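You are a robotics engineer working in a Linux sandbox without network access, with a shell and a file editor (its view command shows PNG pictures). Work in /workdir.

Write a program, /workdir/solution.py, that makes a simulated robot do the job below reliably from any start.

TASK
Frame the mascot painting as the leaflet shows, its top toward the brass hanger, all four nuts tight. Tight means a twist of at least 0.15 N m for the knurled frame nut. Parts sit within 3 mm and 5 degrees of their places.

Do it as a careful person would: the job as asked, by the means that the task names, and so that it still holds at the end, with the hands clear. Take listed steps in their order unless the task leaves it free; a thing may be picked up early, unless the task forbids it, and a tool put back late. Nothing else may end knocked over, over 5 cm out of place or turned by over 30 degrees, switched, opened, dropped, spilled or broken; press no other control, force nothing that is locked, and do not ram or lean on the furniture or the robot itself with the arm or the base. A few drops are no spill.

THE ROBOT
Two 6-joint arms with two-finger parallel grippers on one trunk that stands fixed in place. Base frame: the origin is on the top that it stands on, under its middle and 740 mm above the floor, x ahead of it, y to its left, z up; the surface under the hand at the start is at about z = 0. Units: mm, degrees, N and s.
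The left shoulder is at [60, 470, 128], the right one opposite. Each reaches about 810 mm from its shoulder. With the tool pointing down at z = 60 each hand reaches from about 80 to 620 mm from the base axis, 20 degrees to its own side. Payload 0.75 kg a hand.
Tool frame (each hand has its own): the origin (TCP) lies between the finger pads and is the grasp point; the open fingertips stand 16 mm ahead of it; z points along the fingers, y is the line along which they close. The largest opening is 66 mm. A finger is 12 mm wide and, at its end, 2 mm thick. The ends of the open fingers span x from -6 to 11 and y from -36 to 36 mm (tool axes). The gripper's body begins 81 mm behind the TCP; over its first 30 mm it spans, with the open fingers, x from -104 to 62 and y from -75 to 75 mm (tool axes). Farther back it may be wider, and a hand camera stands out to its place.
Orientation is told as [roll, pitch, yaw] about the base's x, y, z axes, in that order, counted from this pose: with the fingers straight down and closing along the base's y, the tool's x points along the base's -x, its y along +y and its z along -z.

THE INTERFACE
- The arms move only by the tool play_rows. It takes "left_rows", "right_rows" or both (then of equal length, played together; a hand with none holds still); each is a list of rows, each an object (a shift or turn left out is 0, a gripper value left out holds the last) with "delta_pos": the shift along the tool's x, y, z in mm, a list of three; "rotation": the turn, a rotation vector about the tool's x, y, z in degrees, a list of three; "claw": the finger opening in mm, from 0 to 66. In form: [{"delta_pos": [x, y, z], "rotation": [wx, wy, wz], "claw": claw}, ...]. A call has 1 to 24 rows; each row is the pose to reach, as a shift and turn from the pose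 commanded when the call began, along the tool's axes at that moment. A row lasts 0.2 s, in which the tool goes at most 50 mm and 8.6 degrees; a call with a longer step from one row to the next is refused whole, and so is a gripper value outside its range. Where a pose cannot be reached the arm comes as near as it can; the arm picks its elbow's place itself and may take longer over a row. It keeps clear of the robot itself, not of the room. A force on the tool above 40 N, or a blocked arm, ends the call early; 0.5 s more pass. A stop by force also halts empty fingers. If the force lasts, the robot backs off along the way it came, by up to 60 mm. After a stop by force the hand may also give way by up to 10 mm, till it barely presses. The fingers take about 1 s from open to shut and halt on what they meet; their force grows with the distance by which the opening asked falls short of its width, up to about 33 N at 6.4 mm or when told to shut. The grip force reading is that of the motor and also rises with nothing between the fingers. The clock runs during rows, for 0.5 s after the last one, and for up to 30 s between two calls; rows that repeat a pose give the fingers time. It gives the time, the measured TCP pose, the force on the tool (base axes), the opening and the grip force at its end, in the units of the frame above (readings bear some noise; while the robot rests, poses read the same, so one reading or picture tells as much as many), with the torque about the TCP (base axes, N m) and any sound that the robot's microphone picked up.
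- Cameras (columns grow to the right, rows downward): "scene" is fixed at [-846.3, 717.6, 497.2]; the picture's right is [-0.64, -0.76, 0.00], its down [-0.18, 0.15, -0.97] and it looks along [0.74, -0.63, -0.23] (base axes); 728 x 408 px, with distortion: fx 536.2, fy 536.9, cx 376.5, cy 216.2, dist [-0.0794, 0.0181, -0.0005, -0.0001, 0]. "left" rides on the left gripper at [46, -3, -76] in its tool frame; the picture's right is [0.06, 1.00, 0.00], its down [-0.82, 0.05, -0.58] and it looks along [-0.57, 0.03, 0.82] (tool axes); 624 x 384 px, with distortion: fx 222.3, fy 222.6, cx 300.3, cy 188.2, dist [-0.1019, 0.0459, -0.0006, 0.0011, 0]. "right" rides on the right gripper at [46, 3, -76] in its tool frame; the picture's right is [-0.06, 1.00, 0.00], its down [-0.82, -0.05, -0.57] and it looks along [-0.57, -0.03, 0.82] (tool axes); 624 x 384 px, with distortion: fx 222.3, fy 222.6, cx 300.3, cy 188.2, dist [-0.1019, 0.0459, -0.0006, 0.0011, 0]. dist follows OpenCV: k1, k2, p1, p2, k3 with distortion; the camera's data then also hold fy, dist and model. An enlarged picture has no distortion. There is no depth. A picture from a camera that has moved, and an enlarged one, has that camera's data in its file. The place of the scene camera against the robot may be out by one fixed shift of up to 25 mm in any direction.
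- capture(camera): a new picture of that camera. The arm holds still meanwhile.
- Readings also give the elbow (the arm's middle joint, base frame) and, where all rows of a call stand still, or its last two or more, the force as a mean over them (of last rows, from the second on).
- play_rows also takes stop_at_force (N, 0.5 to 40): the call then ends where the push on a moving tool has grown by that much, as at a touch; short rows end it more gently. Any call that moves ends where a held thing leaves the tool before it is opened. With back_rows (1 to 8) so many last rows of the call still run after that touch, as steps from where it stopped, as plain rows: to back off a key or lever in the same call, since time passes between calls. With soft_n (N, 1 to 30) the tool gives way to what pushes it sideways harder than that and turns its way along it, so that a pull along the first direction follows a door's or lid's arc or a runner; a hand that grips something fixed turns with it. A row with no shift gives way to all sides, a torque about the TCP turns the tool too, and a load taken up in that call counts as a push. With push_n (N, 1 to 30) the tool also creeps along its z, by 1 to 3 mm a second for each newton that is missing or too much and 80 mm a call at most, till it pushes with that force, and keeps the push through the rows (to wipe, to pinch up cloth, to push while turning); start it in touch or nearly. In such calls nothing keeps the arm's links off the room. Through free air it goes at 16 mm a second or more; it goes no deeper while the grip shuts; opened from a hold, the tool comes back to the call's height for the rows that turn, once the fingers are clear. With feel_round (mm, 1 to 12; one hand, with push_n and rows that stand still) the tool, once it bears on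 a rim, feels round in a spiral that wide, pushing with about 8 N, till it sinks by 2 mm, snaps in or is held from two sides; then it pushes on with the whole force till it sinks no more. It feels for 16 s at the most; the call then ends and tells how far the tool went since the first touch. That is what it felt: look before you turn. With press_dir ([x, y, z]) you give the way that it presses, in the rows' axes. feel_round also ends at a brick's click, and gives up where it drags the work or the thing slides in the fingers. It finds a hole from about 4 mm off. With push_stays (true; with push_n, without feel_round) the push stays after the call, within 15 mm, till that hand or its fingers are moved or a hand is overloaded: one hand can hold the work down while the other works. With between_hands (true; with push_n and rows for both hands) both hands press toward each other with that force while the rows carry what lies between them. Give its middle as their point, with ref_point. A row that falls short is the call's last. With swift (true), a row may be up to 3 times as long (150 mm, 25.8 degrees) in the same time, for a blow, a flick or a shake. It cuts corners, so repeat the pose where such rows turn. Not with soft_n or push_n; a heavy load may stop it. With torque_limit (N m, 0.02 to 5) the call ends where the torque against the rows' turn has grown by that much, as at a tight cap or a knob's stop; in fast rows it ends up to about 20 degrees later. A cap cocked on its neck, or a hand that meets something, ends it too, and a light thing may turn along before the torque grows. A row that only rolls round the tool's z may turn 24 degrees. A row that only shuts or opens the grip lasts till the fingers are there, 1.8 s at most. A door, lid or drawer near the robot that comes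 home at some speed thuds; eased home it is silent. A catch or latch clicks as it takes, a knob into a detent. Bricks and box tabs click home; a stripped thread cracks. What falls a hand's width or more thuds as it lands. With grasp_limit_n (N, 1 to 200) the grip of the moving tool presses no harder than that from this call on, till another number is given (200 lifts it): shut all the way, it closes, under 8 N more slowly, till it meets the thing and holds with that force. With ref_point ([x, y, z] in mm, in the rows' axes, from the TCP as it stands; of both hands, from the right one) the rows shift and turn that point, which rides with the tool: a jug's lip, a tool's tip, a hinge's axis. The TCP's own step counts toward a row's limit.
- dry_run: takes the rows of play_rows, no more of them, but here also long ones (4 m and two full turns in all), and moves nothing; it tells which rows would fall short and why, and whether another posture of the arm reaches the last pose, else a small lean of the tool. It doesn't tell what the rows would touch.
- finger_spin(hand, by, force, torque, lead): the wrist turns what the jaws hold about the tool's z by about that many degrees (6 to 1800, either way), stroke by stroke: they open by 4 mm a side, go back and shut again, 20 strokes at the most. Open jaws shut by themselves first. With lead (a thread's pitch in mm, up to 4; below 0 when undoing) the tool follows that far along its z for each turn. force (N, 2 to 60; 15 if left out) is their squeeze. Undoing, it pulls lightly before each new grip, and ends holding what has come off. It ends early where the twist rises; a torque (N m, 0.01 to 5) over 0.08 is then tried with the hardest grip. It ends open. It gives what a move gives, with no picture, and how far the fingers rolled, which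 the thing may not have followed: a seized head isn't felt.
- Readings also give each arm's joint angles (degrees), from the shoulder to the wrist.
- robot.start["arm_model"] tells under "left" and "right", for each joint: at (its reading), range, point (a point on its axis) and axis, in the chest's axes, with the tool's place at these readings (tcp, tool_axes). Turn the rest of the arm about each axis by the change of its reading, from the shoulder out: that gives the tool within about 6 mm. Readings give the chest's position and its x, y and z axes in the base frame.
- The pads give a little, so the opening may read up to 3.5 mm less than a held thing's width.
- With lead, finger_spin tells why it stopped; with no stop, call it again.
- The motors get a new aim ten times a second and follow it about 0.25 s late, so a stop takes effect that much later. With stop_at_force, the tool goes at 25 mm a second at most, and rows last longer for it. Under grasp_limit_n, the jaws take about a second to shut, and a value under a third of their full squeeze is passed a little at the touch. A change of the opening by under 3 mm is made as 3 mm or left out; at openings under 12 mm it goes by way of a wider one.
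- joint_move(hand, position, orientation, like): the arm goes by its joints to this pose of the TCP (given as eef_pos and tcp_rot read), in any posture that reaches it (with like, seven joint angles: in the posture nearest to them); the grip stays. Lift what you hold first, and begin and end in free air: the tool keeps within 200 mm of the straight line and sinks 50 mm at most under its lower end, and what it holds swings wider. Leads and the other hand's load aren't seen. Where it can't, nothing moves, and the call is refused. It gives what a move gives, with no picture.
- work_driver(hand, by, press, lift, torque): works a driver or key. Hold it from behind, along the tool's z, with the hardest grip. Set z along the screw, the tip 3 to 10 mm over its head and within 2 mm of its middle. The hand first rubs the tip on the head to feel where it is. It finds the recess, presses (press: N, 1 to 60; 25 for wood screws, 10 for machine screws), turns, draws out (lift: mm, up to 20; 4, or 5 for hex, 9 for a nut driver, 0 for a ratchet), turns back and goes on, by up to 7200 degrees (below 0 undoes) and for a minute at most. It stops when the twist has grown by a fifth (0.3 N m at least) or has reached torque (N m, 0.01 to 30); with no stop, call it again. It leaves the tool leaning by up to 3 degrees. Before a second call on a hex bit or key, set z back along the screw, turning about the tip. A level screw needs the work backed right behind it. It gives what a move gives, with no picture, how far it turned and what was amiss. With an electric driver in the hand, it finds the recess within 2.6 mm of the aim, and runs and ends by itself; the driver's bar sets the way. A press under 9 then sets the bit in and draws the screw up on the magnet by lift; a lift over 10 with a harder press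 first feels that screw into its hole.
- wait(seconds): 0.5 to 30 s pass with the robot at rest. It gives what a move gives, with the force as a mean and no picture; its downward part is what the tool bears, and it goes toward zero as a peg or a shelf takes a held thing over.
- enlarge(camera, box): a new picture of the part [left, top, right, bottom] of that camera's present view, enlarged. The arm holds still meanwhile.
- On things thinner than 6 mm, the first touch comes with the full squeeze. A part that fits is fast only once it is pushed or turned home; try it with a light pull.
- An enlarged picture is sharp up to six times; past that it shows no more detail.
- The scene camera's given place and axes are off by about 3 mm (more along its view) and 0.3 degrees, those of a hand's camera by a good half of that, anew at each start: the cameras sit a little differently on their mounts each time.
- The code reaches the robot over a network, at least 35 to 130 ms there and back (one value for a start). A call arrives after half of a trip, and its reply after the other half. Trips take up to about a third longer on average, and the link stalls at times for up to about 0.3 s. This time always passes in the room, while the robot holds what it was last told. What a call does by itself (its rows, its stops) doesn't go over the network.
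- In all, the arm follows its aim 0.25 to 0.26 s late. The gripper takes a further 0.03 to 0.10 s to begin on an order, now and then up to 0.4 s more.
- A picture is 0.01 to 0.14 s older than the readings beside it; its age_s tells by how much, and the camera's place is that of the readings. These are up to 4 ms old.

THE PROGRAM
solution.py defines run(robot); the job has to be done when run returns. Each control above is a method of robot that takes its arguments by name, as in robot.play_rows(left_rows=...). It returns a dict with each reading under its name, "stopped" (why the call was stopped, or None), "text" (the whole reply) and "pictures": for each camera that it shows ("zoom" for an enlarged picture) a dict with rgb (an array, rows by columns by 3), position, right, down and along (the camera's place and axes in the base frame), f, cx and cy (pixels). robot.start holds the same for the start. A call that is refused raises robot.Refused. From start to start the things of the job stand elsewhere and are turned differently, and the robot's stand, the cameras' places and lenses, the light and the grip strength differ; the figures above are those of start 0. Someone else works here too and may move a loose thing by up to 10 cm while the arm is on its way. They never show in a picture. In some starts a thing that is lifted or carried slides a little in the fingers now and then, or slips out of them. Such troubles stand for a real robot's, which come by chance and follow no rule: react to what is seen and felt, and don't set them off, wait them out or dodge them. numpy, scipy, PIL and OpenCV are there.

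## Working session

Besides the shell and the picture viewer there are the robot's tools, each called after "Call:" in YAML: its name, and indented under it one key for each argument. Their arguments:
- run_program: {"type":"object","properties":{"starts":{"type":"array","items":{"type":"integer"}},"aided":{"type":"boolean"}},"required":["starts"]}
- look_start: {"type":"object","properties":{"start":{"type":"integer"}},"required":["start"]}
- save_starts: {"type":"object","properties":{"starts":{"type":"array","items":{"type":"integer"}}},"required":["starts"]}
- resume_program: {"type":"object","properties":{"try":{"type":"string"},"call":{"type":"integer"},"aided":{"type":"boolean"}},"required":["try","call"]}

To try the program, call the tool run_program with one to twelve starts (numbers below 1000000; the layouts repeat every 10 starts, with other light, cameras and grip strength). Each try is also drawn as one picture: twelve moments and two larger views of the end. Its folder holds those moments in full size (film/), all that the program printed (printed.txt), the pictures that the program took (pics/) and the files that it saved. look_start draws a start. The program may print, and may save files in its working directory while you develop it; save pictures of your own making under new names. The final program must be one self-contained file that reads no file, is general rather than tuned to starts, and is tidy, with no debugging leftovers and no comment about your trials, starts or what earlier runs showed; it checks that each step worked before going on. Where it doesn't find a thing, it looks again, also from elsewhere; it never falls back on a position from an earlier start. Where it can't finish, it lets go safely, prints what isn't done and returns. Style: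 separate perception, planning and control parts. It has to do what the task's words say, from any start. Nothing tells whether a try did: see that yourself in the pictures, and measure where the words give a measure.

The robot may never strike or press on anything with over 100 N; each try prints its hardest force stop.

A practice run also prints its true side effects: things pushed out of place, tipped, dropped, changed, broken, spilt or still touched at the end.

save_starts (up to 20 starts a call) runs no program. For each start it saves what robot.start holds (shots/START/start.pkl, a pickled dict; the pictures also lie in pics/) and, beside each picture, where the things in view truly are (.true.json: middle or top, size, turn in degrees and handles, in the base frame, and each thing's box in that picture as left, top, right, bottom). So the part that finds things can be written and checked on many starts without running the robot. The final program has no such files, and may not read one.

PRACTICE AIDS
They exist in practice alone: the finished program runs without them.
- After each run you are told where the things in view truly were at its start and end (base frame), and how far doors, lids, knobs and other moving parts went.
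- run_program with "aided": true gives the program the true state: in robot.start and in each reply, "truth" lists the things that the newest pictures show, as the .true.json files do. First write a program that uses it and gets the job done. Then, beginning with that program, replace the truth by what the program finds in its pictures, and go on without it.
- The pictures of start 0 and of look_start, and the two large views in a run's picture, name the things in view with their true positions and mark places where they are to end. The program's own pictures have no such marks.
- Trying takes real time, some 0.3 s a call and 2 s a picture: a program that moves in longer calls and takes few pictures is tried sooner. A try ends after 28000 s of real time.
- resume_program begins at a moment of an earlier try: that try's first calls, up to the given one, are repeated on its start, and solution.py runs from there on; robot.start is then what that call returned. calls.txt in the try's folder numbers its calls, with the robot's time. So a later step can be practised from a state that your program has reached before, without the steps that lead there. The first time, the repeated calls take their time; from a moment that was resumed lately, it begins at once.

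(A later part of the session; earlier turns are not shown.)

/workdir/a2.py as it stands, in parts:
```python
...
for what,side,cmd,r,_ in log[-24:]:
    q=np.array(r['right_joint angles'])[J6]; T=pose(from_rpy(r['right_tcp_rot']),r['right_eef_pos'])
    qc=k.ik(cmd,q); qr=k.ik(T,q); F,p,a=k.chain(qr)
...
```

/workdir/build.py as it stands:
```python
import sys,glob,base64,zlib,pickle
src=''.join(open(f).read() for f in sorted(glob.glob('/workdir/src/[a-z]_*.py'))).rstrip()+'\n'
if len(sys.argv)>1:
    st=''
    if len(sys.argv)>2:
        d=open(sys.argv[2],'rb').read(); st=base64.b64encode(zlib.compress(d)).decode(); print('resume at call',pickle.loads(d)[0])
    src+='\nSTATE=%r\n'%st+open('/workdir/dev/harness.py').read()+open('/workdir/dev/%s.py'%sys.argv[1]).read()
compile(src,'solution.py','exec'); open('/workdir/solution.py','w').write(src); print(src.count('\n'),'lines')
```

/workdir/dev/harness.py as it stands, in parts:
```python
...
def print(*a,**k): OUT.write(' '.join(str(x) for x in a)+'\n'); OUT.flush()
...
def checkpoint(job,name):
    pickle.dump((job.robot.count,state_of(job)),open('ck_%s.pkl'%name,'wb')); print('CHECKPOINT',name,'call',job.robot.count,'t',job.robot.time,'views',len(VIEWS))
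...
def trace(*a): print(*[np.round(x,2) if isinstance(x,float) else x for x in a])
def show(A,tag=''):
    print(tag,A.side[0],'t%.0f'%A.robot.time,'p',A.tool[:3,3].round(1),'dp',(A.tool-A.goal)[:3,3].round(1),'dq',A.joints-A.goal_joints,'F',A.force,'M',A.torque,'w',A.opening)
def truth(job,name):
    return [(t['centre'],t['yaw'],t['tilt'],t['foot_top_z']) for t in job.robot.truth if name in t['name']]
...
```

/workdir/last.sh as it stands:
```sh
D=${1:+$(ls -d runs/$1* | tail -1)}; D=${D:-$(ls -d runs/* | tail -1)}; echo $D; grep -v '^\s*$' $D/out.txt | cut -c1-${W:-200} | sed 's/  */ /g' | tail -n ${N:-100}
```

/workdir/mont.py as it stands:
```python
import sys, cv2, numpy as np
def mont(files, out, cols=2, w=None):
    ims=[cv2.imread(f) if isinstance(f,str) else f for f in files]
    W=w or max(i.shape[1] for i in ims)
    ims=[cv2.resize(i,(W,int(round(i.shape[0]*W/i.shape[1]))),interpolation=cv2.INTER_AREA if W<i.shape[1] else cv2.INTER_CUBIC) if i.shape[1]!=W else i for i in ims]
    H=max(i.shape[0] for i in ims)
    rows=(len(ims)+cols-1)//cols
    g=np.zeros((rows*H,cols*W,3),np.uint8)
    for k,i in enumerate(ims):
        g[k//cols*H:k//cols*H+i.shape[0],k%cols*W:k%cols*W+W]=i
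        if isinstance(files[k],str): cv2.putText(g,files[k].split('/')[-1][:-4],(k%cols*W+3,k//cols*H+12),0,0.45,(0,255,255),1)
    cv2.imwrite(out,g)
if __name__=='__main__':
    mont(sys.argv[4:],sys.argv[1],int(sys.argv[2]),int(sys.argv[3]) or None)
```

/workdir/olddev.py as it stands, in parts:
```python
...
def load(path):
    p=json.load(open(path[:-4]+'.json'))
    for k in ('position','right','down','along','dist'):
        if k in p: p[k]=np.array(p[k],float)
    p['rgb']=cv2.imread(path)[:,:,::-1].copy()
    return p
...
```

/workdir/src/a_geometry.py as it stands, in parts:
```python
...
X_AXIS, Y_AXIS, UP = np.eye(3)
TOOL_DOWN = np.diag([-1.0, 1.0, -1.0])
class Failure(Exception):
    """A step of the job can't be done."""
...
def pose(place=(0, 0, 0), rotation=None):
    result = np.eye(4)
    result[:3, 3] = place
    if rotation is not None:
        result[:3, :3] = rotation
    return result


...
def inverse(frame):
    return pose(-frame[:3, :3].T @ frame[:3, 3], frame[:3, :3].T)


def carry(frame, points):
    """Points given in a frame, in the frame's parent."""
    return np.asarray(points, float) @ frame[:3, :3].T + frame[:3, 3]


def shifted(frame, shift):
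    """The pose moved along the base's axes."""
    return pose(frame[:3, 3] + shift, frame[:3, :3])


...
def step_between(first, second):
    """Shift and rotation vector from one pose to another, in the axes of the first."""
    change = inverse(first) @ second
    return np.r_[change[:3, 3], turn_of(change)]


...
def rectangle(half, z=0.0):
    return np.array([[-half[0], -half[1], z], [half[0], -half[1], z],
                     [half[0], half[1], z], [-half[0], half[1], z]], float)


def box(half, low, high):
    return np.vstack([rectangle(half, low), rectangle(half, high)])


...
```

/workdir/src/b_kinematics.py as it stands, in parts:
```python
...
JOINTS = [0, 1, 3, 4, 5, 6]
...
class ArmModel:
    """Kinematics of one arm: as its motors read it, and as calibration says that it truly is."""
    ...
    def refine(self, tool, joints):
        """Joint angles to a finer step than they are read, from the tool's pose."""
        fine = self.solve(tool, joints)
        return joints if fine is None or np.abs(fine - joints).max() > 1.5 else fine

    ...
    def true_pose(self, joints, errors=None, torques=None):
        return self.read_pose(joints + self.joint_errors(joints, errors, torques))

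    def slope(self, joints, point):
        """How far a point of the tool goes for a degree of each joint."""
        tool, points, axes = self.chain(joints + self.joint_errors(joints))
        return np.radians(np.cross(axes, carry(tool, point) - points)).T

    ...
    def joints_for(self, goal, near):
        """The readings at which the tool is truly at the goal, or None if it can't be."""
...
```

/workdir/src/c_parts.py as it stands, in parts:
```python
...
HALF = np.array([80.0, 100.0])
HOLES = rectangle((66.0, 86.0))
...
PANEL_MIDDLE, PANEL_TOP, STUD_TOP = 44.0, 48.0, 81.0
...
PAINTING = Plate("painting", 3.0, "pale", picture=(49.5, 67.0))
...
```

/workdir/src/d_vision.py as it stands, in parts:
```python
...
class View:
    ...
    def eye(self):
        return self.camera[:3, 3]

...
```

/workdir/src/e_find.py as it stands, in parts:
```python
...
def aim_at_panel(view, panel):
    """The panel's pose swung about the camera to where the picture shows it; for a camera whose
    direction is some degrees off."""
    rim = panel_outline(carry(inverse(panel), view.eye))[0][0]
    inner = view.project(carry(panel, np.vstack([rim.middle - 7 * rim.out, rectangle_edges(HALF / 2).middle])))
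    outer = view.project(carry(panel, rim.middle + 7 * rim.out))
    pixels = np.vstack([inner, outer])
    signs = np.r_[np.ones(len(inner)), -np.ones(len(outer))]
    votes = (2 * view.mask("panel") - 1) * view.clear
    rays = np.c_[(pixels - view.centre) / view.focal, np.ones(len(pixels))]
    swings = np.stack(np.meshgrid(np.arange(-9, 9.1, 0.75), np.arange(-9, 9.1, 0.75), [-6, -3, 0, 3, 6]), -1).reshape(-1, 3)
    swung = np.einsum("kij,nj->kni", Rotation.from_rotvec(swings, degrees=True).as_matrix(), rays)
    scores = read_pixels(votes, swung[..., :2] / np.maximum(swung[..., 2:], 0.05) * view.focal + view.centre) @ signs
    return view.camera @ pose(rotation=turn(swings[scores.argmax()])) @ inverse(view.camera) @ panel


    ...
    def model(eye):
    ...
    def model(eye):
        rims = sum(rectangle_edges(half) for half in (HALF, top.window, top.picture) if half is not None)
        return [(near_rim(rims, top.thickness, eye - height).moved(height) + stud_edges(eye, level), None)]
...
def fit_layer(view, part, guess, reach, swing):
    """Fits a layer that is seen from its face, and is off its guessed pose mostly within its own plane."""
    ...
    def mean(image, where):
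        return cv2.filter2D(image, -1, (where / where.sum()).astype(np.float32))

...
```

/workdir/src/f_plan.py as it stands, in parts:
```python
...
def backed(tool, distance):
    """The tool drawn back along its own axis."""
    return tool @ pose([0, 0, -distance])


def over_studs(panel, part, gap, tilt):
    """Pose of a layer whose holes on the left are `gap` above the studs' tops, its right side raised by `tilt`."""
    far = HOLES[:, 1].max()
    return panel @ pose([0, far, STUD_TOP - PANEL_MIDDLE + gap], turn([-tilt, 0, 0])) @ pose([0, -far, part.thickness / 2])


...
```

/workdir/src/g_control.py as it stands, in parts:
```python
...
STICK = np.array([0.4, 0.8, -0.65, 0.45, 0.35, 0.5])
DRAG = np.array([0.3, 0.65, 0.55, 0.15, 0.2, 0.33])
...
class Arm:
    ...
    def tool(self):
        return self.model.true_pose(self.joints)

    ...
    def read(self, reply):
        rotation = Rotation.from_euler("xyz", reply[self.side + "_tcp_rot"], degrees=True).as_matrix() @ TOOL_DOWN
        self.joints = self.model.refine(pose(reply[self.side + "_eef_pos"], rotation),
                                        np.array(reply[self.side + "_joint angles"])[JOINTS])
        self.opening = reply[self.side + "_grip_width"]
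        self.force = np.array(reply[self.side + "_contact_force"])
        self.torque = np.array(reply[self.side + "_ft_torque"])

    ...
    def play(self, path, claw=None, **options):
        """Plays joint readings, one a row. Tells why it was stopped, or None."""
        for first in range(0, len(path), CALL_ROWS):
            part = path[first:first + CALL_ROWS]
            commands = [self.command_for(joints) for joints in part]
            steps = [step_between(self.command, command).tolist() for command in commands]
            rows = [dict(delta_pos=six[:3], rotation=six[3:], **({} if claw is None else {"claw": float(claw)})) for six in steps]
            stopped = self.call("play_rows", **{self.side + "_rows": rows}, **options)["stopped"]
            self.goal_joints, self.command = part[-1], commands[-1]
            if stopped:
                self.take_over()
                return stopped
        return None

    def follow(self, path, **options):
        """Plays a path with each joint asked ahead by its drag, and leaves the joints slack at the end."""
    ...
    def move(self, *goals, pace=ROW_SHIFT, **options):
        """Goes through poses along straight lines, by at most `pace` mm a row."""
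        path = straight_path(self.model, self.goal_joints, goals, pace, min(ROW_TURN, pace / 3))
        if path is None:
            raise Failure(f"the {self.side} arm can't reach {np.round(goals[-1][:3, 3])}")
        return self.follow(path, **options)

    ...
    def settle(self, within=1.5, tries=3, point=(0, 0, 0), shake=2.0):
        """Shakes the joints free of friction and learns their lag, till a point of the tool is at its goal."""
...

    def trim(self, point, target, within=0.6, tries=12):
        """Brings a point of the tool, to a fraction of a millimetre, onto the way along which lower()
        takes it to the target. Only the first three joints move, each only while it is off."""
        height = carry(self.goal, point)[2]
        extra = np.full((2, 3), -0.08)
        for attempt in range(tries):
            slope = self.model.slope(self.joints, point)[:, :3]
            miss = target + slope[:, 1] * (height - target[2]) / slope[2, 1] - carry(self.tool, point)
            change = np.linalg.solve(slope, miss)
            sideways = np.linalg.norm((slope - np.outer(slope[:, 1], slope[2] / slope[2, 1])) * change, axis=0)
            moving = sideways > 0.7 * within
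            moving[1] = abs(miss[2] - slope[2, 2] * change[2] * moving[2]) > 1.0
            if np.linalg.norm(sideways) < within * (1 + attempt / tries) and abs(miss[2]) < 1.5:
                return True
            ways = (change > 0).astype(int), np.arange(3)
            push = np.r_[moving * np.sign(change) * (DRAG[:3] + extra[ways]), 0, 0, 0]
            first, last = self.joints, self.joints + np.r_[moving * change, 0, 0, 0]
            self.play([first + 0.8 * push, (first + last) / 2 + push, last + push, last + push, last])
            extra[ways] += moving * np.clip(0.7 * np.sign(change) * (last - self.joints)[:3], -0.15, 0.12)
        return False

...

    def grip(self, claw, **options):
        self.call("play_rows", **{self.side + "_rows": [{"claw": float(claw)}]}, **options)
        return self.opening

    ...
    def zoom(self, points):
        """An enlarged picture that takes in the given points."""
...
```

```bash
cd /workdir && sh last.sh; D=$(ls -d runs/* | tail -1); python3 mont.py m.png 3 520 $(ls $D/pics/*zoom.png | tail -9)
```

```text
runs/017_start9
hover 0 0.8 [ 0.11 -0.1 -0.57 -0.08 0.06 0.07] holes [[-1.0, -2.0, 11.2], [-1.0, -0.9, 11.2], [-2.4, -0.9, 9.8], [-2.4, -2.0, 9.8]]
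hover r t124 p [ 160.9 -141.4 92. ] dp [-1.2 -1.3 0.2] dq [-0.32 0.06 0.18 -0.7 0.31 -0.2 ] F [-1.4 -0.6 -0.2] M [-0.06 -0.07 -0.02] w 2.4
hover 1 0.82 [ 0.02 0.33 0.35 0.1 -0.03 -0.1 ] holes [[0.1, 0.2, 9.9], [0.1, 0.1, 9.7], [0.3, 0.1, 8.6], [0.3, 0.2, 8.7]]
hover r t128 p [ 162.2 -140.2 90.4] dp [ 0.3 -0.2 0.1] dq [-0.17 -0.02 -0.02 -0.23 -0. 0.12] F [-1.1 0.1 -0.2] M [ 0.07 -0.06 0.03] w 2.4
False 12
trimmed 2 0.83 [ 0.36 -0.2 -0.12 -0.01 0.02 0.07] holes [[-2.0, 5.5, 11.3], [-2.4, -4.4, 8.5], [10.5, -4.8, 7.4], [10.9, 5.0, 10.3]]
trimmed r t147 p [ 159.2 -139.4 90.6] dp [ 2.2 -0.1 0.4] dq [ 0.13 -0.12 0.03 0.86 -0.06 0.02] F [-0.2 -1. 0.5] M [ 0.04 -0.01 -0.04] w 2.4
low 3 3 0.85 [ 0.42 0.02 1.27 1. -0.3 0.01] holes [[-0.3, 5.9, 4.1], [-0.8, -5.7, 0.7], [14.3, -6.4, -0.2], [14.9, 5.2, 3.1]]
low 3 r t149 p [ 160.8 -140.1 83.3] dp [2.4 0.5 3.7] dq [ 0.14 -0.46 -0.04 0.83 0.27 -0.1 ] F [ 0.8 -0.4 4.1] M [ 0.01 -0.03 0.01] w 2.4
[([167.0, -50.0, 85.0], -95.0, 1, [80.0, 89.0])] [([174.0, -50.0, 61.0], -90.0, 0, [40.0, 81.0])]
low 0 4 0.85 [ 0.38 -0.13 2.46 1.47 -0.95 0.08] holes [[0.5, 6.2, 1.7], [-0.1, -6.4, -0.6], [16.4, -7.2, -0.2], [17.0, 5.4, 2.1]]
low 0 r t151 p [ 161.5 -140.2 81. ] dp [1.2 0.8 4.3] dq [ 0.35 -0.27 -0.04 0.84 0.78 -0.13] F [-0.8 -2.5 2.8] M [ 0.24 -0.12 -0.04] w 2.4
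[([169.0, -51.0, 83.0], -96.0, 1, [81.0, 86.0])] [([174.0, -50.0, 61.0], -90.0, 0, [40.0, 81.0])]
low -5 5 0.84 [ 0.27 -0.26 1.87 1.17 -1.89 0.03] holes [[0.7, 6.6, -0.4], [0.0, -6.7, -0.9], [17.3, -7.6, -0.1], [18.0, 5.7, 0.3]]
low -5 r t153 p [ 161.8 -140.1 79.9] dp [1.1 1.4 8.2] dq [ 0.22 -0.69 -0.11 0.45 1.13 -0.21] F [-2.4 -3.3 6.3] M [ 0.25 -0.23 -0.08] w 2.4
[([169.0, -51.0, 83.0], -96.0, 0, [81.0, 84.0])] [([174.0, -50.0, 61.0], -90.0, 0, [40.0, 81.0])]
CHECKPOINT low call 96 t 152.6 views 6
open 6 0.83 [ 0.29 -0.23 8.2 2.34 -1.92 0. ] holes [[0.7, 6.5, -0.4], [0.1, -6.8, -0.8], [17.3, -7.6, -0.1], [18.0, 5.6, 0.3]]
open r t154 p [ 161.7 -140.3 75.4] dp [0.9 1.1 3.7] dq [ 0.16 -0.56 -0.1 0.37 0.07 -0.26] F [-1.7 -0.9 4.5] M [-0.19 -0.03 0. ] w 12.6
[([169.0, -51.0, 83.0], -96.0, 0, [81.0, 84.0])] [([174.0, -50.0, 61.0], -90.0, 0, [40.0, 81.0])]
[([168.0, -59.0, 72.0], -97.0, 13, [52.0, 92.0])] [([174.0, -50.0, 61.0], -90.0, 0, [40.0, 81.0])]
CHECKPOINT laid call 100 t 155.4 views 8
END t 155.4 calls 100 views 8 cpu 1
```

View /workdir/m.png

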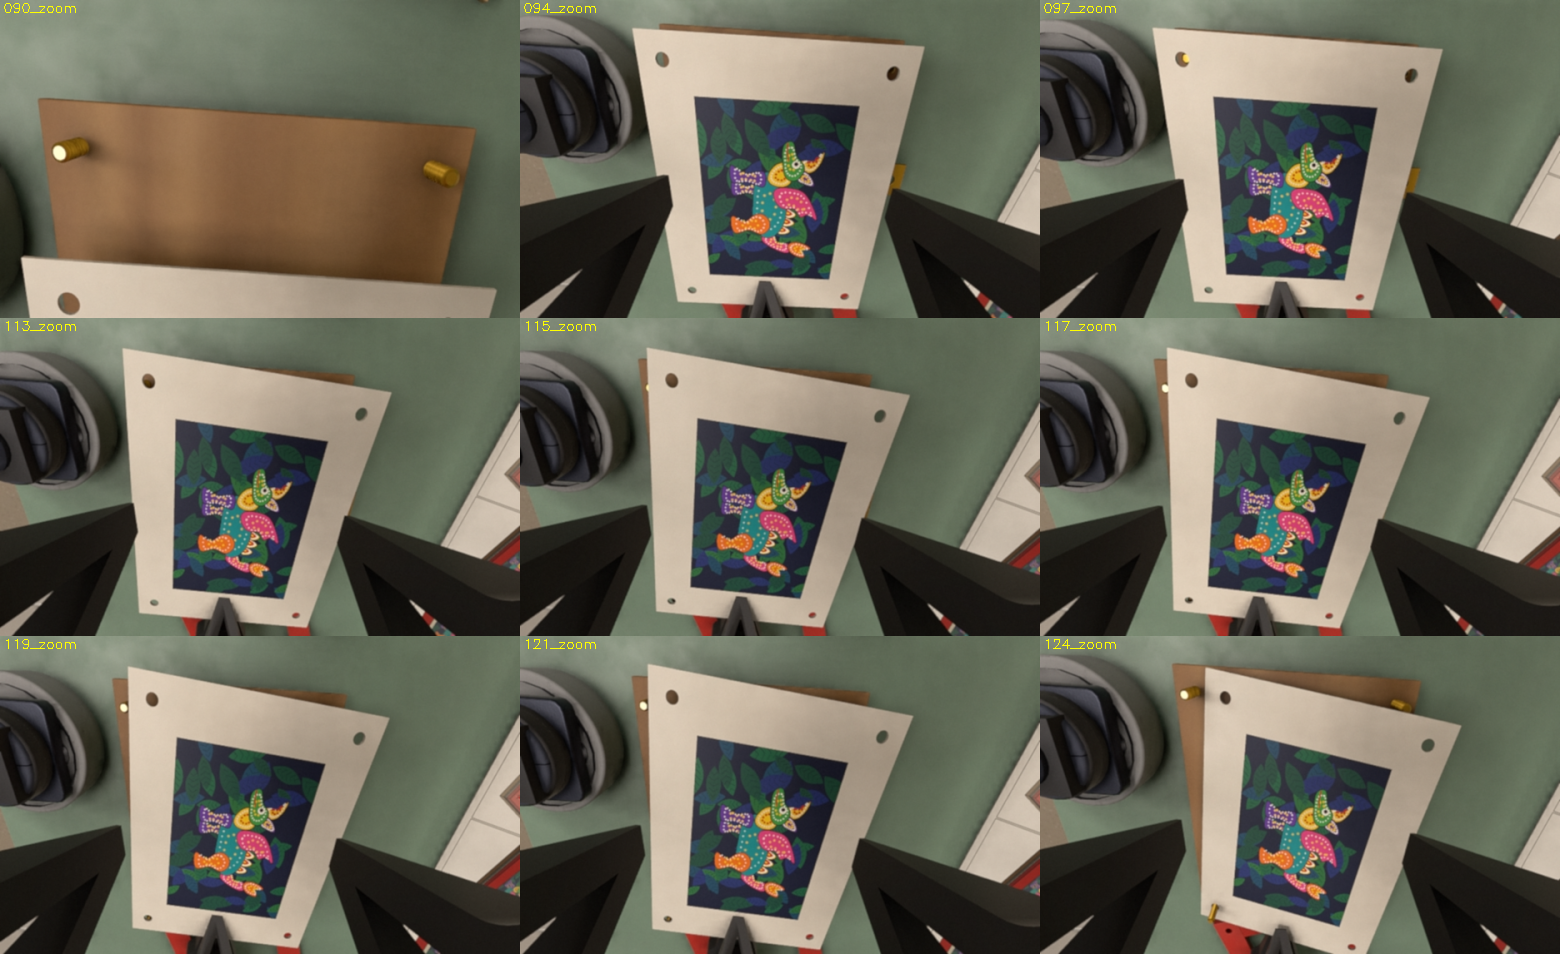

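```bash
cd /workdir && cat > dev/x7.py <<'E'
def holes(job,part,frame): return (carry(inverse(job.seen)@frame,HOLES-part.thickness/2*UP)-HOLES-(STUD_TOP-PANEL_MIDDLE)*UP).round(1).tolist()
def watch(job,part,tag):
    L,R=job.left,job.right
    guess=R.tool@job.held
    v=L.zoom(carry(guess,rectangle(HALF+10)))
    f=fit_layer(v,part,guess,8,4)
    trace(tag,v.number,round(f.quality,2),step_between(guess,f.frame),'holes',holes(job,part,f.frame))
    show(R,tag)
    return f.frame
def experiment(job):
    L,R=job.left,job.right; part=PAINTING
    print(R.joints,R.lead); print(R.model.slope(R.joints,carry(job.held,[0,86,0])));print(R.model.slope(R.joints,carry(job.held,[0,-86,0])))
    for k in range(2):
        R.move(over_studs(job.seen,part,10 if k==0 else 8,2)@inverse(job.held),pace=10); print(holes(job,part,R.tool@job.held))
        R.settle(1.5,1,shake=1.5)
        job.held=inverse(R.tool)@watch(job,part,'hover')
    for d in (3,-3,-11):
        R.move(over_studs(job.seen,part,d,2)@inverse(job.held),pace=2); watch(job,part,'low %d'%d); print(truth(job,'mascot'),truth(job,'panel'))
    checkpoint(job,'low')
    R.grip(13); watch(job,part,'open'); print(truth(job,'mascot'),truth(job,'panel'))
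    R.move(backed(R.goal,45),pace=6); L.zoom(carry(job.seen,box(HALF+10,0,40))); print(truth(job,'mascot'),truth(job,'panel'))
    checkpoint(job,'laid')
E
python3 build.py x7 runs/016_start9/ck_wait.pkl
```

```text
resume at call 71
1385 lines
```

Call:
resume_program:
  try: "016_start9"
  call: 71
  aided: true

```text
start 9: the program ran to its end; ended at 137 s after 16 calls; force stops 0; side effects: none; picture: runs/018_start9/film.png
truly, at the start (base frame, mm): mascot painting middle [189.0, 135.0, 86.0], turned -19.0 degrees; cream window mount middle [221.0, 226.0, 86.0], turned -19.0 degrees; clear acrylic pane middle [205.0, 180.0, 86.0], turned -19.0 degrees; red picture frame middle [193.0, -262.0, 6.0], turned -73.0 degrees; knurled frame nut middle [21.0, -136.0, 7.0], turned -84.0 degrees; knurled frame nut middle [-20.0, -219.0, 7.0], turned -76.0 degrees; knurled frame nut middle [-6.0, -345.0, 7.0], turned -96.0 degrees; knurled frame nut middle [45.0, -305.0, 7.0], turned -74.0 degrees; frame back panel middle [174.0, -50.0, 61.0], turned -90.0 degrees; leaflet middle [494.0, -48.0, 133.0], turned -92.0 degrees; slotted sheet stand middle [204.0, 179.0, 13.0], turned -109.0 degrees
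truly, at the end (base frame, mm): mascot painting middle [162.0, -48.0, 83.0], turned -90.0 degrees; cream window mount middle [221.0, 226.0, 86.0], turned -19.0 degrees; clear acrylic pane middle [205.0, 181.0, 86.0], turned -19.0 degrees; red picture frame middle [193.0, -262.0, 6.0], turned -73.0 degrees; knurled frame nut middle [21.0, -136.0, 7.0], turned -84.0 degrees; knurled frame nut middle [-20.0, -219.0, 7.0], turned -76.0 degrees; knurled frame nut middle [-6.0, -345.0, 7.0], turned -96.0 degrees; knurled frame nut middle [45.0, -305.0, 7.0], turned -74.0 degrees; frame back panel middle [174.0, -50.0, 61.0], turned -90.0 degrees; slotted sheet stand middle [204.0, 179.0, 13.0], turned -109.0 degrees; leaflet middle [494.0, -48.0, 133.0], turned -92.0 degrees
```

```bash
cd /workdir && sh last.sh; D=$(ls -d runs/* | tail -1); python3 mont.py m.png 3 420 $(ls $D/pics/*zoom.png | tail -6)
```

```text
runs/018_start9
[ 40.41 10.95 165.27 132.97 86.93 -82.58] [-0.24 -0.01 0.05 -0.21 0.52 -0.05]
[[-8.05 -0.38 -4.12 6.52 -0.26 -0.01]
 [ 1.85 -0.33 -3.54 -0.08 0.21 -0. ]
 [ 0. -6.65 -4.6 0.26 6.53 -0.02]]
[[-5.05 -0.31 -4.05 3.53 -0.14 0. ]
 [ 1.82 -0.26 -3.47 -0.05 0.11 -0. ]
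 [ 0. -4.67 -2.62 0.14 3.53 -0.02]]
[[0.8, 0.0, 16.0], [0.8, 0.0, 15.5], [0.8, -0.1, 9.3], [0.8, -0.1, 9.8]]
hover 0 0.84 [-0.15 0.01 0.03 -0.06 0.11 0.02] holes [[0.8, -1.0, 15.6], [0.8, -1.7, 15.0], [1.6, -1.8, 8.7], [1.6, -1.1, 9.2]]
hover r t124 p [ 163. -141.4 95.6] dp [ 0.9 -1.5 -0.8] dq [-0.29 0.18 0.21 0.02 0.27 -0.12] F [0.9 0.4 1.3] M [0.04 0. 0.01] w 2.4
[[-0.5, -1.1, 13.9], [-0.5, -0.8, 13.3], [-1.0, -0.9, 6.7], [-1.0, -1.2, 7.3]]
hover 1 0.8 [-0. -0.27 -0.23 -0.02 -0.08 0.02] holes [[-1.4, -0.2, 15.5], [-1.4, 0.8, 15.8], [-2.6, 0.7, 10.9], [-2.6, -0.2, 10.6]]
hover r t128 p [ 160.8 -139.4 96.1] dp [-1.4 0.5 1.8] dq [ 0.11 -0.15 -0.05 -0.27 0.25 0.09] F [-0.2 0. -0.4] M [-0.02 -0.03 -0.04] w 2.4
low 3 2 0.83 [0.11 0.4 0.19 0.1 0.08 0.01] holes [[1.3, 1.3, 9.7], [1.3, 1.0, 9.5], [1.8, 0.9, 4.4], [1.8, 1.3, 4.6]]
low 3 r t130 p [ 163.4 -139. 90.1] dp [1.2 0.6 0.5] dq [-0.05 0.08 -0.18 0.11 0.12 0.07] F [0.6 0.1 0.2] M [-0.17 0.07 0.06] w 2.4
[([162.0, -49.0, 89.0], -90.0, 2, [84.0, 95.0])] [([174.0, -50.0, 61.0], -90.0, 0, [40.0, 81.0])]
low -3 3 0.79 [ 0.49 0.36 1.1 0.6 0.08 -0.07] holes [[1.6, 1.8, 3.9], [1.6, 1.5, 4.3], [1.9, 1.5, 1.1], [1.9, 1.7, 0.7]]
low -3 r t132 p [ 163.4 -138.6 84.4] dp [1.2 1.1 0.9] dq [-0.05 0.11 -0.29 0. 0.19 -0.12] F [ 1.4 -0.2 1.3] M [-0.17 0.1 0.05] w 2.4
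[([162.0, -48.0, 85.0], -90.0, 1, [81.0, 89.0])] [([174.0, -50.0, 61.0], -90.0, 0, [40.0, 81.0])]
low -11 4 0.82 [ 0.6 0.28 2.07 1.39 0.43 -0.04] holes [[1.9, 2.4, -0.2], [1.9, 2.4, -0.6], [2.0, 2.4, 0.5], [2.0, 2.4, 0.8]]
low -11 r t134 p [ 163.6 -137.8 80.1] dp [1.4 1.9 4.6] dq [ 0. -0.42 -0.38 -0.02 0.33 0.2 ] F [0.4 0.6 2.4] M [0.09 0.13 0.14] w 2.4
[([162.0, -48.0, 83.0], -90.0, 0, [81.0, 84.0])] [([174.0, -50.0, 61.0], -90.0, 0, [40.0, 81.0])]
CHECKPOINT low call 83 t 133.9 views 5
open 5 0.8 [-0.74 0.97 4.24 1.66 0.35 0.33] holes [[2.0, 2.4, -0.2], [2.0, 2.3, -0.6], [2.1, 2.3, 0.4], [2.1, 2.4, 0.8]]
open r t135 p [ 164.5 -138.6 78.4] dp [2.2 1.2 2.9] dq [-0.04 -0.2 -0.25 0.31 0.31 0.09] F [0.8 1.3 1.9] M [-0.03 0.04 0.04] w 13.3
[([162.0, -48.0, 83.0], -90.0, 0, [81.0, 84.0])] [([174.0, -50.0, 61.0], -90.0, 0, [40.0, 81.0])]
[([162.0, -48.0, 83.0], -90.0, 0, [81.0, 84.0])] [([174.0, -50.0, 61.0], -90.0, 0, [40.0, 81.0])]
CHECKPOINT laid call 87 t 137.1 views 7
END t 137.1 calls 87 views 7 cpu 1
```

View /workdir/m.png

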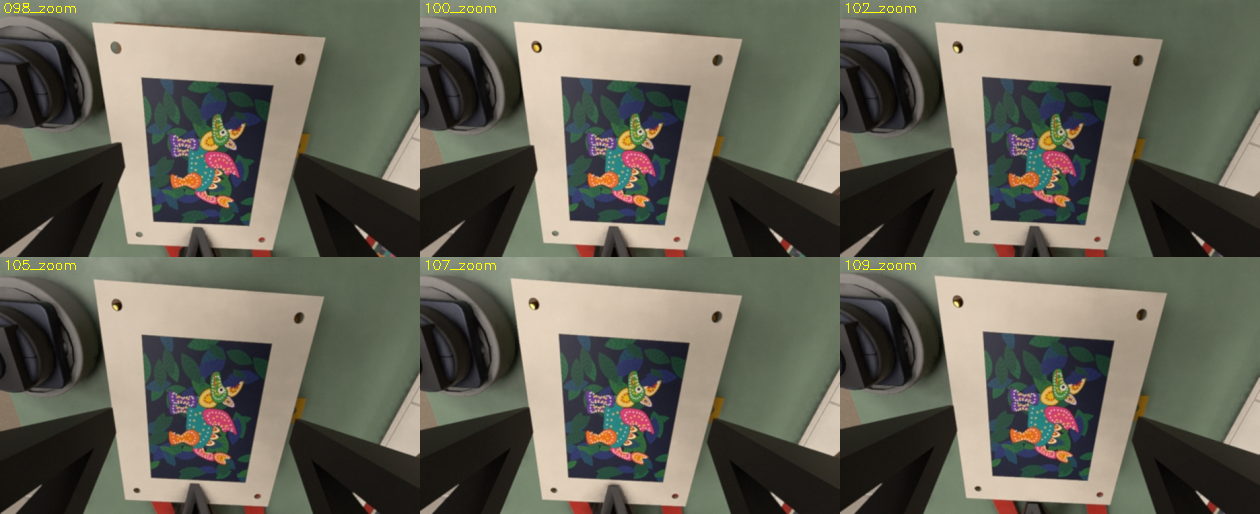

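```bash
cd /workdir && python3 - <<'E'
from lib import *
st0,_,_=pickle.load(open('runs/016_start9/log.pkl','rb'))
M=ArmModel(st0,'right'); print(M.limits.T)
st,log,v=pickle.load(open('runs/017_start9/log.pkl','rb'))
for n,kw,r in log[:20]:
    if n=='play_rows':
        R=Rotation.from_euler("xyz", r["right_tcp_rot"], degrees=True).as_matrix() @ TOOL_DOWN
        print(len(kw['right_rows']),M.refine(pose(r['right_eef_pos'],R),np.array(r['right_joint angles'])[JOINTS]),np.round(kw['right_rows'][-1]['delta_pos'],1),np.round(kw['right_rows'][-1]['rotation'],2),r['text'][:60].replace('\n',' '))
E
```

```text
[[-175. -104.    2. -175. -105. -175.]
 [ 175.   70.  178.  175.  126.  175.]]
7 [ 51.88  18.51 158.71 144.23  88.64 -83.72] [  1.5 -10.9  43.8] [-1.79  0.01  0.24] time_s: 121.6 left_eef_pos: [161.9, 10.5, 234.1] left_tcp_ro
9 [ 51.82  18.25 158.91 143.88  88.61 -83.67] [0. 0. 0.] [0. 0. 0.] time_s: 124.0 left_eef_pos: [161.8, 10.5, 234.3] left_tcp_ro
3 [ 52.34  18.71 158.83 145.36  88.48 -83.65] [-0.8 -1.7  1.1] [-0.03 -0.38 -0.01] time_s: 125.5 left_eef_pos: [161.9, 10.5, 234.5] left_tcp_ro
9 [ 52.12  18.82 158.67 144.58  88.86 -83.79] [0. 0. 0.] [0. 0. 0.] time_s: 127.9 left_eef_pos: [161.9, 10.5, 234.8] left_tcp_ro
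5 [ 52.23  18.82 158.55 145.4   88.83 -83.75] [-0.5  0.5  0.6] [-0.13  0.02 -0.07] time_s: 129.7 left_eef_pos: [162.0, 10.6, 235.2] left_tcp_ro
5 [ 52.58  18.94 159.01 145.93  89.   -83.8 ] [ 0.6 -0.7 -0.1] [ 0.15 -0.36  0.2 ] time_s: 131.3 left_eef_pos: [162.1, 10.6, 235.4] left_tcp_ro
5 [ 53.23  19.13 158.61 146.88  89.8  -83.81] [ 0.3 -0.4 -0. ] [-0.02 -0.21  0.09] time_s: 132.9 left_eef_pos: [162.1, 10.6, 235.5] left_tcp_ro
5 [ 53.89  19.7  158.98 147.98  89.98 -83.85] [ 0.7 -0.1 -0.2] [-0.36 -0.36  0.33] time_s: 134.5 left_eef_pos: [162.1, 10.6, 235.7] left_tcp_ro
5 [ 54.35  19.08 159.18 148.88  89.91 -83.75] [ 0.7 -0.1  0. ] [-0.05 -0.44  0.1 ] time_s: 136.1 left_eef_pos: [162.0, 10.6, 235.7] left_tcp_ro
5 [ 54.97  19.13 159.6  149.98  90.1  -83.81] [ 0.7  0.6 -0. ] [-0.01 -0.36  0.1 ] time_s: 137.7 left_eef_pos: [162.0, 10.6, 235.8] left_tcp_ro
5 [ 55.34  19.13 159.54 150.75  90.04 -83.8 ] [ 0.5 -0.1  0.3] [-0.09 -0.43  0.05] time_s: 139.3 left_eef_pos: [162.0, 10.7, 235.9] left_tcp_ro
5 [ 55.84  19.01 159.88 151.25  90.23 -83.71] [ 0.7 -1.  -0.5] [ 0.24 -0.33  0.15] time_s: 141.0 left_eef_pos: [162.1, 10.7, 236.1] left_tcp_ro
5 [ 56.4   19.06 159.89 152.33  90.38 -83.76] [0.3 1.3 0.4] [-0.29 -0.16  0.05] time_s: 142.6 left_eef_pos: [162.1, 10.7, 236.2] left_tcp_ro
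5 [ 56.31  19.09 160.08 152.54  90.57 -83.76] [ 0.8 -0.7 -0.4] [ 0.08 -0.43  0.11] time_s: 144.2 left_eef_pos: [162.1, 10.7, 236.6] left_tcp_ro
5 [ 57.15  19.19 160.07 153.65  90.34 -83.71] [-0.1  0.   0.3] [-0.13 -0.07  0.04] time_s: 145.8 left_eef_pos: [162.1, 10.7, 236.7] left_tcp_ro
5 [ 57.71  18.78 160.42 154.51  90.27 -83.7 ] [ 0.9 -0.1 -0.4] [ 0.18 -0.44  0.06] time_s: 147.4 left_eef_pos: [162.1, 10.7, 236.7] left_tcp_ro
6 [ 57.85  20.22 160.38 155.33  90.55 -83.79] [ -2.7 -10.5  -1.4] [ 1.61 -0.92  0.78] time_s: 149.4 left_eef_pos: [162.1, 10.7, 236.8] left_tcp_ro
```

```bash
cd /workdir && cat > dev/x8.py <<'E'
def holes(job,part,frame): return (carry(inverse(job.seen)@frame,HOLES-part.thickness/2*UP)-HOLES-(STUD_TOP-PANEL_MIDDLE)*UP)[[0,2]].round(1).tolist()
def experiment(job):
    L,R=job.left,job.right; part=PAINTING
    def rep(t): print(t,R.joints-R.goal_joints,holes(job,part,R.tool@job.held),'lead',R.lead)
    for k in range(3):
        R.move(over_studs(job.seen,part,10,2)@inverse(job.held),pace=10); rep('moved'); g=R.goal_joints
        if k==0:
            for i in range(3): R.play([g]); rep('hold')
            for i in range(2):
                R.play([g + STICK * size * (-1) ** k for k, size in enumerate(np.linspace(1.5, 0.6, 8))] + [g]); rep('shake')
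                for i in range(2): R.play([g]); rep('hold')
        for i in range(7):
            e=g-R.joints; R.lead=R.lead+0.6*e
            p=0.7*DRAG*np.clip(e/0.15,-1,1)
            R.play([g+p,g+p,g]); rep('int')
        R.move(shifted(R.goal,[10-20*k,-15,15]))
E
python3 build.py x8 runs/016_start9/ck_wait.pkl
```

```text
resume at call 71
1379 lines
```

Call:
resume_program:
  try: "016_start9"
  call: 71

```text
start 9: the program ran to its end; ended at 165 s after 36 calls; force stops 0; side effects: pf art is still touched; picture: runs/019_start9/film.png
truly, at the start (base frame, mm): mascot painting middle [189.0, 135.0, 86.0], turned -19.0 degrees; cream window mount middle [221.0, 226.0, 86.0], turned -19.0 degrees; clear acrylic pane middle [205.0, 180.0, 86.0], turned -19.0 degrees; red picture frame middle [193.0, -262.0, 6.0], turned -73.0 degrees; knurled frame nut middle [21.0, -136.0, 7.0], turned -84.0 degrees; knurled frame nut middle [-20.0, -219.0, 7.0], turned -76.0 degrees; knurled frame nut middle [-6.0, -345.0, 7.0], turned -96.0 degrees; knurled frame nut middle [45.0, -305.0, 7.0], turned -74.0 degrees; frame back panel middle [174.0, -50.0, 61.0], turned -90.0 degrees; leaflet middle [494.0, -48.0, 133.0], turned -92.0 degrees; slotted sheet stand middle [204.0, 179.0, 13.0], turned -109.0 degrees
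truly, at the end (base frame, mm): mascot painting middle [132.0, -64.0, 111.0], turned -90.0 degrees; cream window mount middle [221.0, 226.0, 86.0], turned -19.0 degrees; clear acrylic pane middle [205.0, 181.0, 86.0], turned -19.0 degrees; red picture frame middle [193.0, -262.0, 6.0], turned -73.0 degrees; knurled frame nut middle [21.0, -136.0, 7.0], turned -84.0 degrees; knurled frame nut middle [-20.0, -219.0, 7.0], turned -76.0 degrees; knurled frame nut middle [-6.0, -345.0, 7.0], turned -96.0 degrees; knurled frame nut middle [45.0, -305.0, 7.0], turned -74.0 degrees; frame back panel middle [174.0, -50.0, 61.0], turned -90.0 degrees; slotted sheet stand middle [204.0, 179.0, 13.0], turned -109.0 degrees; leaflet middle [494.0, -48.0, 133.0], turned -92.0 degrees
```

```bash
cd /workdir && sh last.sh
```

```text
runs/019_start9
moved [-0.26 0.04 -0.09 -0.27 -0.09 0.27] [[0.8, 0.0, 16.0], [0.8, -0.1, 9.3]] lead [-0.24 -0.01 0.05 -0.21 0.52 -0.05]
hold [-0.25 0.03 -0.08 -0.36 -0.07 0.28] [[0.4, -0.1, 16.0], [0.1, 0.0, 9.3]] lead [-0.24 -0.01 0.05 -0.21 0.52 -0.05]
hold [-0.25 0. -0.08 -0.37 -0.1 0.3 ] [[0.4, -0.1, 16.1], [0.1, 0.0, 9.4]] lead [-0.24 -0.01 0.05 -0.21 0.52 -0.05]
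hold [-0.25 0. -0.08 -0.37 -0.1 0.3 ] [[0.4, -0.1, 16.1], [0.1, 0.0, 9.4]] lead [-0.24 -0.01 0.05 -0.21 0.52 -0.05]
shake [-0.27 -0.04 0.13 -0.24 0.23 -0.01] [[0.3, -0.9, 16.6], [0.3, -1.0, 11.0]] lead [-0.24 -0.01 0.05 -0.21 0.52 -0.05]
hold [-0.27 -0.04 0.13 -0.24 0.23 -0.01] [[0.3, -0.9, 16.6], [0.3, -1.0, 11.0]] lead [-0.24 -0.01 0.05 -0.21 0.52 -0.05]
hold [-0.26 -0.05 0.16 -0.24 0.24 -0.03] [[0.2, -1.0, 16.6], [0.2, -1.1, 11.0]] lead [-0.24 -0.01 0.05 -0.21 0.52 -0.05]
shake [-0.23 0.02 0.06 -0.02 0.11 -0.03] [[1.1, -0.3, 16.1], [1.7, -0.9, 10.1]] lead [-0.24 -0.01 0.05 -0.21 0.52 -0.05]
hold [-0.23 -0.01 0.06 -0.03 0.08 -0.01] [[1.1, -0.3, 16.2], [1.7, -0.9, 10.2]] lead [-0.24 -0.01 0.05 -0.21 0.52 -0.05]
hold [-0.21 -0.01 0.05 -0.01 0.07 -0. ] [[1.1, -0.2, 16.2], [1.7, -0.8, 10.2]] lead [-0.24 -0.01 0.05 -0.21 0.52 -0.05]
int [-0.01 0.04 0.05 -0.08 0.22 0.07] [[-0.5, -0.2, 16.5], [-0.7, -0.1, 10.7]] lead [-0.11 -0.01 0.03 -0.21 0.48 -0.05]
int [ 0.02 0.06 0.05 0.06 0.33 -0.05] [[-0.1, -0.0, 16.7], [-0.1, -0.2, 11.4]] lead [-0.11 -0.04 -0. -0.16 0.35 -0.09]
int [-0.07 0.05 0.02 -0.27 0.02 0.1 ] [[-0.7, -0.4, 15.8], [-1.3, -0.0, 9.3]] lead [-0.12 -0.07 -0.03 -0.19 0.15 -0.06]
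int [-0.02 0.04 0.05 0.38 -0.01 0.03] [[1.3, 0.3, 15.8], [2.4, -0.7, 9.3]] lead [-0.08 -0.1 -0.05 -0.03 0.14 -0.12]
int [-0.05 0.03 0.02 -0.05 0.09 0.09] [[0.0, -0.1, 16.2], [0.0, -0.2, 10.0]] lead [-0.07 -0.12 -0.07 -0.26 0.15 -0.14]
int [-0.03 -0. 0.01 -0.03 0.05 0.11] [[0.0, 0.0, 16.3], [0.0, -0.1, 10.1]] lead [-0.04 -0.14 -0.09 -0.23 0.1 -0.2 ]
int [-0.09 0.02 -0.02 -0.1 -0.05 -0.08] [[0.2, -0.0, 15.6], [0.2, -0.1, 9.7]] lead [-0.02 -0.14 -0.09 -0.21 0.07 -0.27]
moved [-0.08 0.48 -0.16 -0.49 0.13 -0.43] [[-0.9, -0.1, 13.9], [-2.2, 0.8, 8.0]] lead [-0.02 -0.14 -0.09 -0.21 0.07 -0.27]
int [-0.16 -0.04 -0.04 -0.14 0.08 -0.02] [[0.6, 0.0, 16.5], [0.6, -0.1, 11.2]] lead [ 0.03 -0.43 0. 0.08 -0.01 -0.01]
int [-0.04 -0.02 -0.07 0.22 0.35 -0.05] [[1.2, 0.7, 17.5], [1.9, 0.0, 13.1]] lead [ 0.13 -0.4 0.03 0.17 -0.06 0. ]
int [-0.01 -0.08 -0.07 -0.41 -0.66 0.14] [[-1.0, -0.1, 14.3], [-2.0, 0.5, 6.6]] lead [ 0.15 -0.39 0.07 0.04 -0.27 0.03]
int [-0.07 -0.07 0.07 0.05 0.14 0.11] [[0.4, -0.1, 16.8], [0.7, -0.5, 10.9]] lead [ 0.16 -0.34 0.11 0.28 0.13 -0.05]
int [ 0.2 -0.06 0.06 0.52 0.1 0.07] [[0.5, 0.6, 16.8], [1.4, -0.2, 10.9]] lead [ 0.2 -0.3 0.07 0.25 0.04 -0.12]
int [ 0.23 -0.06 0.05 0.25 0.12 0.1 ] [[-0.6, 0.3, 16.8], [-0.6, 0.2, 10.9]] lead [ 0.08 -0.26 0.04 -0.06 -0.02 -0.16]
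int [ 0.07 -0.01 0.08 0.05 -0.11 -0.02] [[-0.5, -0.1, 15.5], [-0.5, -0.2, 9.0]] lead [-0.06 -0.22 0. -0.21 -0.09 -0.22]
moved [ 0.01 0.28 -0.35 -0.32 -0.2 -0.21] [[-0.1, 1.1, 14.5], [-1.0, 1.7, 8.7]] lead [-0.06 -0.22 0. -0.21 -0.09 -0.22]
int [ 0. -0.29 0.36 0.1 -0.01 -0.13] [[-0.7, -1.2, 16.4], [-0.4, -1.5, 10.4]] lead [-0.07 -0.39 0.21 -0.02 0.03 -0.1 ]
int [ 0.08 -0.19 0.26 0.16 -0.11 -0.24] [[-0.6, -0.7, 15.6], [-0.4, -1.0, 9.6]] lead [-0.07 -0.21 -0. -0.08 0.04 -0.02]
int [-0.01 0.2 0. 0.03 0.41 -0.21] [[0.0, 0.1, 16.2], [0.1, -0.1, 11.1]] lead [-0.12 -0.1 -0.16 -0.18 0.1 0.13]
int [-0.02 -0.01 -0.01 -0.03 -0.08 0.23] [[0.0, 0.1, 16.1], [0.0, -0.0, 9.4]] lead [-0.11 -0.22 -0.16 -0.2 -0.14 0.25]
int [ 0.02 0.03 0.04 -0.04 0.29 0.08] [[-0.5, -0.1, 16.9], [-0.7, 0.0, 11.4]] lead [-0.1 -0.21 -0.15 -0.18 -0.1 0.11]
int [-0.2 0.01 0.02 -0.45 0.39 0.04] [[-0.6, -0.6, 17.2], [-1.4, -0.1, 12.2]] lead [-0.11 -0.23 -0.17 -0.15 -0.27 0.06]
int [-0.22 -0.05 -0.03 0.2 0.06 0.04] [[2.1, 0.4, 16.6], [3.3, -0.7, 11.0]] lead [ 0.01 -0.23 -0.19 0.12 -0.51 0.04]
END t 164.8 calls 107 views 0 cpu 1
```

```bash
cd /workdir && python3 - <<'E'
import re
s=open('src/g_control.py').read()
a=s.index("    def trim("); b=s.index("    def grip(")
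s=s[:a]+'''    def centre(self, points, within, tries=12):
        """Nudges the joints toward their goal till points of the tool stand that near to theirs, seen from above."""
        goal = self.goal_joints
        for attempt in range(tries):
            miss = carry(self.tool, points) - carry(self.goal, points)
            if np.linalg.norm(miss * [1, 1, 0.3], axis=-1).max() < within * (1 + attempt / tries):
                return True
            error = goal - self.joints
            self.lead = np.clip(self.lead + 0.4 * error, -1.5, 1.5)
            push = 0.7 * DRAG * np.clip(error / 0.25, -1, 1)
            self.play([goal + push, goal + push, goal])
        return False

    def raised(self, joints, point, height):
        """The joints with a point of the tool raised by the shoulder alone."""
        return joints + np.eye(6)[1] * height / self.model.slope(joints, point)[2, 1]

    def poise(self, contact, points, gap, within):
        """Goes to where lower() by `gap` will bring the tool to the contact pose."""
        joints = self.model.joints_for(contact, self.goal_joints)
        if joints is None:
            raise Failure(f"the {self.side} arm can't reach {np.round(contact[:3, 3])}")
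        self.move(self.model.true_pose(self.raised(joints, np.mean(points, 0), gap)), pace=10)
        return self.centre(points, within)

    def lower(self, point, drop, pace=1.5):
        """Lowers a point of the tool by the shoulder alone, so that friction keeps the other joints where
        they are. What stops it early is pressed with about a newton for each millimetre that is missing."""
        first = self.goal_joints
        return self.follow(list(np.linspace(first, self.raised(first, point, -drop), 2 + int(abs(drop) / pace))[1:]))

'''+s[b:]
open('src/g_control.py','w').write(s)
E
cat > dev/x7.py <<'E'
def holes(job,part,frame): return (carry(inverse(job.seen)@frame,HOLES-part.thickness/2*UP)-HOLES-(STUD_TOP-PANEL_MIDDLE)*UP).round(1).tolist()
def watch(job,part,tag):
    L,R=job.left,job.right
    guess=R.tool@job.held
    v=L.zoom(carry(guess,rectangle(HALF+10)))
    f=fit_layer(v,part,guess,8,4)
    trace(tag,v.number,round(f.quality,2),step_between(guess,f.frame),'holes',holes(job,part,f.frame))
    show(R,tag)
    return f.frame
def experiment(job):
    L,R=job.left,job.right; part=PAINTING
    for k in range(2):
        pts=carry(job.held,HOLES); n=job.robot.count
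        print(R.poise(over_studs(job.seen,part,0,1.5)@inverse(job.held),pts,7,3 if k==0 else .7),job.robot.count-n)
        job.held=inverse(R.tool)@watch(job,part,'hover')
    for d in (6,11):
        R.lower(pts.mean(0),d); watch(job,part,'low %d'%d); print(truth(job,'mascot'),truth(job,'panel'))
    checkpoint(job,'low')
    R.grip(13); watch(job,part,'open'); print(truth(job,'mascot'),truth(job,'panel'))
    R.move(backed(R.goal,45),pace=6); L.zoom(carry(job.seen,box(HALF+10,0,40))); print(truth(job,'mascot'),truth(job,'panel'))
    checkpoint(job,'laid')
E
python3 build.py x7 runs/016_start9/ck_wait.pkl
```

```text
resume at call 71
1385 lines
```

Call:
resume_program:
  try: "016_start9"
  call: 71
  aided: true

```text
start 9: the program ran to its end; ended at 131 s after 12 calls; force stops 0; side effects: none; picture: runs/020_start9/film.png
truly, at the start (base frame, mm): mascot painting middle [189.0, 135.0, 86.0], turned -19.0 degrees; cream window mount middle [221.0, 226.0, 86.0], turned -19.0 degrees; clear acrylic pane middle [205.0, 180.0, 86.0], turned -19.0 degrees; red picture frame middle [193.0, -262.0, 6.0], turned -73.0 degrees; knurled frame nut middle [21.0, -136.0, 7.0], turned -84.0 degrees; knurled frame nut middle [-20.0, -219.0, 7.0], turned -76.0 degrees; knurled frame nut middle [-6.0, -345.0, 7.0], turned -96.0 degrees; knurled frame nut middle [45.0, -305.0, 7.0], turned -74.0 degrees; frame back panel middle [174.0, -50.0, 61.0], turned -90.0 degrees; leaflet middle [494.0, -48.0, 133.0], turned -92.0 degrees; slotted sheet stand middle [204.0, 179.0, 13.0], turned -109.0 degrees
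truly, at the end (base frame, mm): mascot painting middle [160.0, -51.0, 54.0], turned -90.0 degrees; cream window mount middle [221.0, 226.0, 86.0], turned -19.0 degrees; clear acrylic pane middle [205.0, 181.0, 86.0], turned -19.0 degrees; red picture frame middle [193.0, -262.0, 6.0], turned -73.0 degrees; knurled frame nut middle [21.0, -136.0, 7.0], turned -84.0 degrees; knurled frame nut middle [-20.0, -219.0, 7.0], turned -76.0 degrees; knurled frame nut middle [-6.0, -345.0, 7.0], turned -96.0 degrees; knurled frame nut middle [45.0, -305.0, 7.0], turned -74.0 degrees; frame back panel middle [174.0, -50.0, 61.0], turned -90.0 degrees; slotted sheet stand middle [204.0, 179.0, 13.0], turned -109.0 degrees; leaflet middle [494.0, -48.0, 133.0], turned -92.0 degrees
```

```bash
cd /workdir && sh last.sh; D=$(ls -d runs/* | tail -1); python3 mont.py m.png 3 420 $(ls $D/pics/*zoom.png | tail -3)
```

```text
runs/020_start9
True 1
hover 0 0.81 [ 0.13 0.11 -0.32 -0.06 0.11 0.05] holes [[0.6, 0.2, 9.4], [0.6, 0.6, 10.7], [0.1, 0.6, 9.0], [0.1, 0.2, 7.7]]
hover r t122 p [ 162.5 -139.8 90.6] dp [-0.1 -0.4 -0.1] dq [-0.16 0.25 -0.01 -0.27 0.39 -0.21] F [-0.3 0.9 0.4] M [ 0.04 -0.06 -0.06] w 2.4
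True 1
hover 1 0.82 [ 0.07 0.1 0.19 0.05 0.02 -0.02] holes [[1.0, 0.4, 9.9], [1.0, 0.5, 11.2], [0.9, 0.4, 9.6], [0.9, 0.4, 8.3]]
hover r t123 p [ 162.9 -139.9 91. ] dp [ 0.5 -0.3 0.1] dq [-0.27 0.12 -0.05 -0.33 0.19 0. ] F [-0.7 0.6 1.1] M [-0.02 0.01 -0.06] w 2.4
low 6 2 0.84 [-0.08 0.29 0.28 0.07 0. 0.01] holes [[1.5, 0.3, 6.4], [1.5, -0.2, 6.7], [2.1, -0.2, 3.6], [2.1, 0.3, 3.3]]
low 6 r t125 p [ 163.4 -140.5 86.9] dp [ 1.4 -0.5 0.9] dq [-0.31 -0.03 -0.01 -0.12 0.2 -0.05] F [ 0.2 0.7 -0.6] M [-0.14 0.03 0.04] w 2.4
[([162.0, -50.0, 87.0], -90.0, 1, [83.0, 92.0])] [([174.0, -50.0, 61.0], -90.0, 0, [40.0, 81.0])]
low 11 3 0.8 [ 0.04 -0.1 3.24 2.18 -0.46 -0.02] holes [[0.7, -0.3, -0.6], [0.7, -0.9, -0.9], [1.6, -0.9, 0.6], [1.6, -0.3, 0.9]]
low 11 r t128 p [ 162.6 -140.9 79.8] dp [1.4 0.2 2.8] dq [-0.14 0.15 -0.09 0.12 0.98 -0.32] F [0.1 1.3 0.8] M [ 0.15 -0.04 0. ] w 2.4
[([162.0, -51.0, 82.0], -90.0, 0, [81.0, 84.0])] [([174.0, -50.0, 61.0], -90.0, 0, [40.0, 81.0])]
CHECKPOINT low call 79 t 128.0 views 4
open 4 0.66 [-1.32 1.63 -9.34 -3.46 -0.78 0.73] holes [[0.3, 0.1, -6.8], [0.3, 1.2, -6.8], [-1.1, 0.4, -23.9], [-1.1, -0.7, -24.0]]
open r t129 p [ 162.5 -141.1 78. ] dp [ 1.3 -0.1 1. ] dq [-0.1 0.05 -0.03 0.19 0.36 -0.2 ] F [ 0.8 0.7 -5.4] M [ 0.11 -0.06 0.02] w 13.6
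[([160.0, -50.0, 66.0], -90.0, 7, [52.0, 79.0])] [([174.0, -50.0, 61.0], -90.0, 0, [40.0, 81.0])]
[([160.0, -51.0, 54.0], -90.0, 0, [52.0, 55.0])] [([174.0, -50.0, 61.0], -90.0, 0, [40.0, 81.0])]
CHECKPOINT laid call 83 t 131.2 views 6
END t 131.2 calls 83 views 6 cpu 1
```

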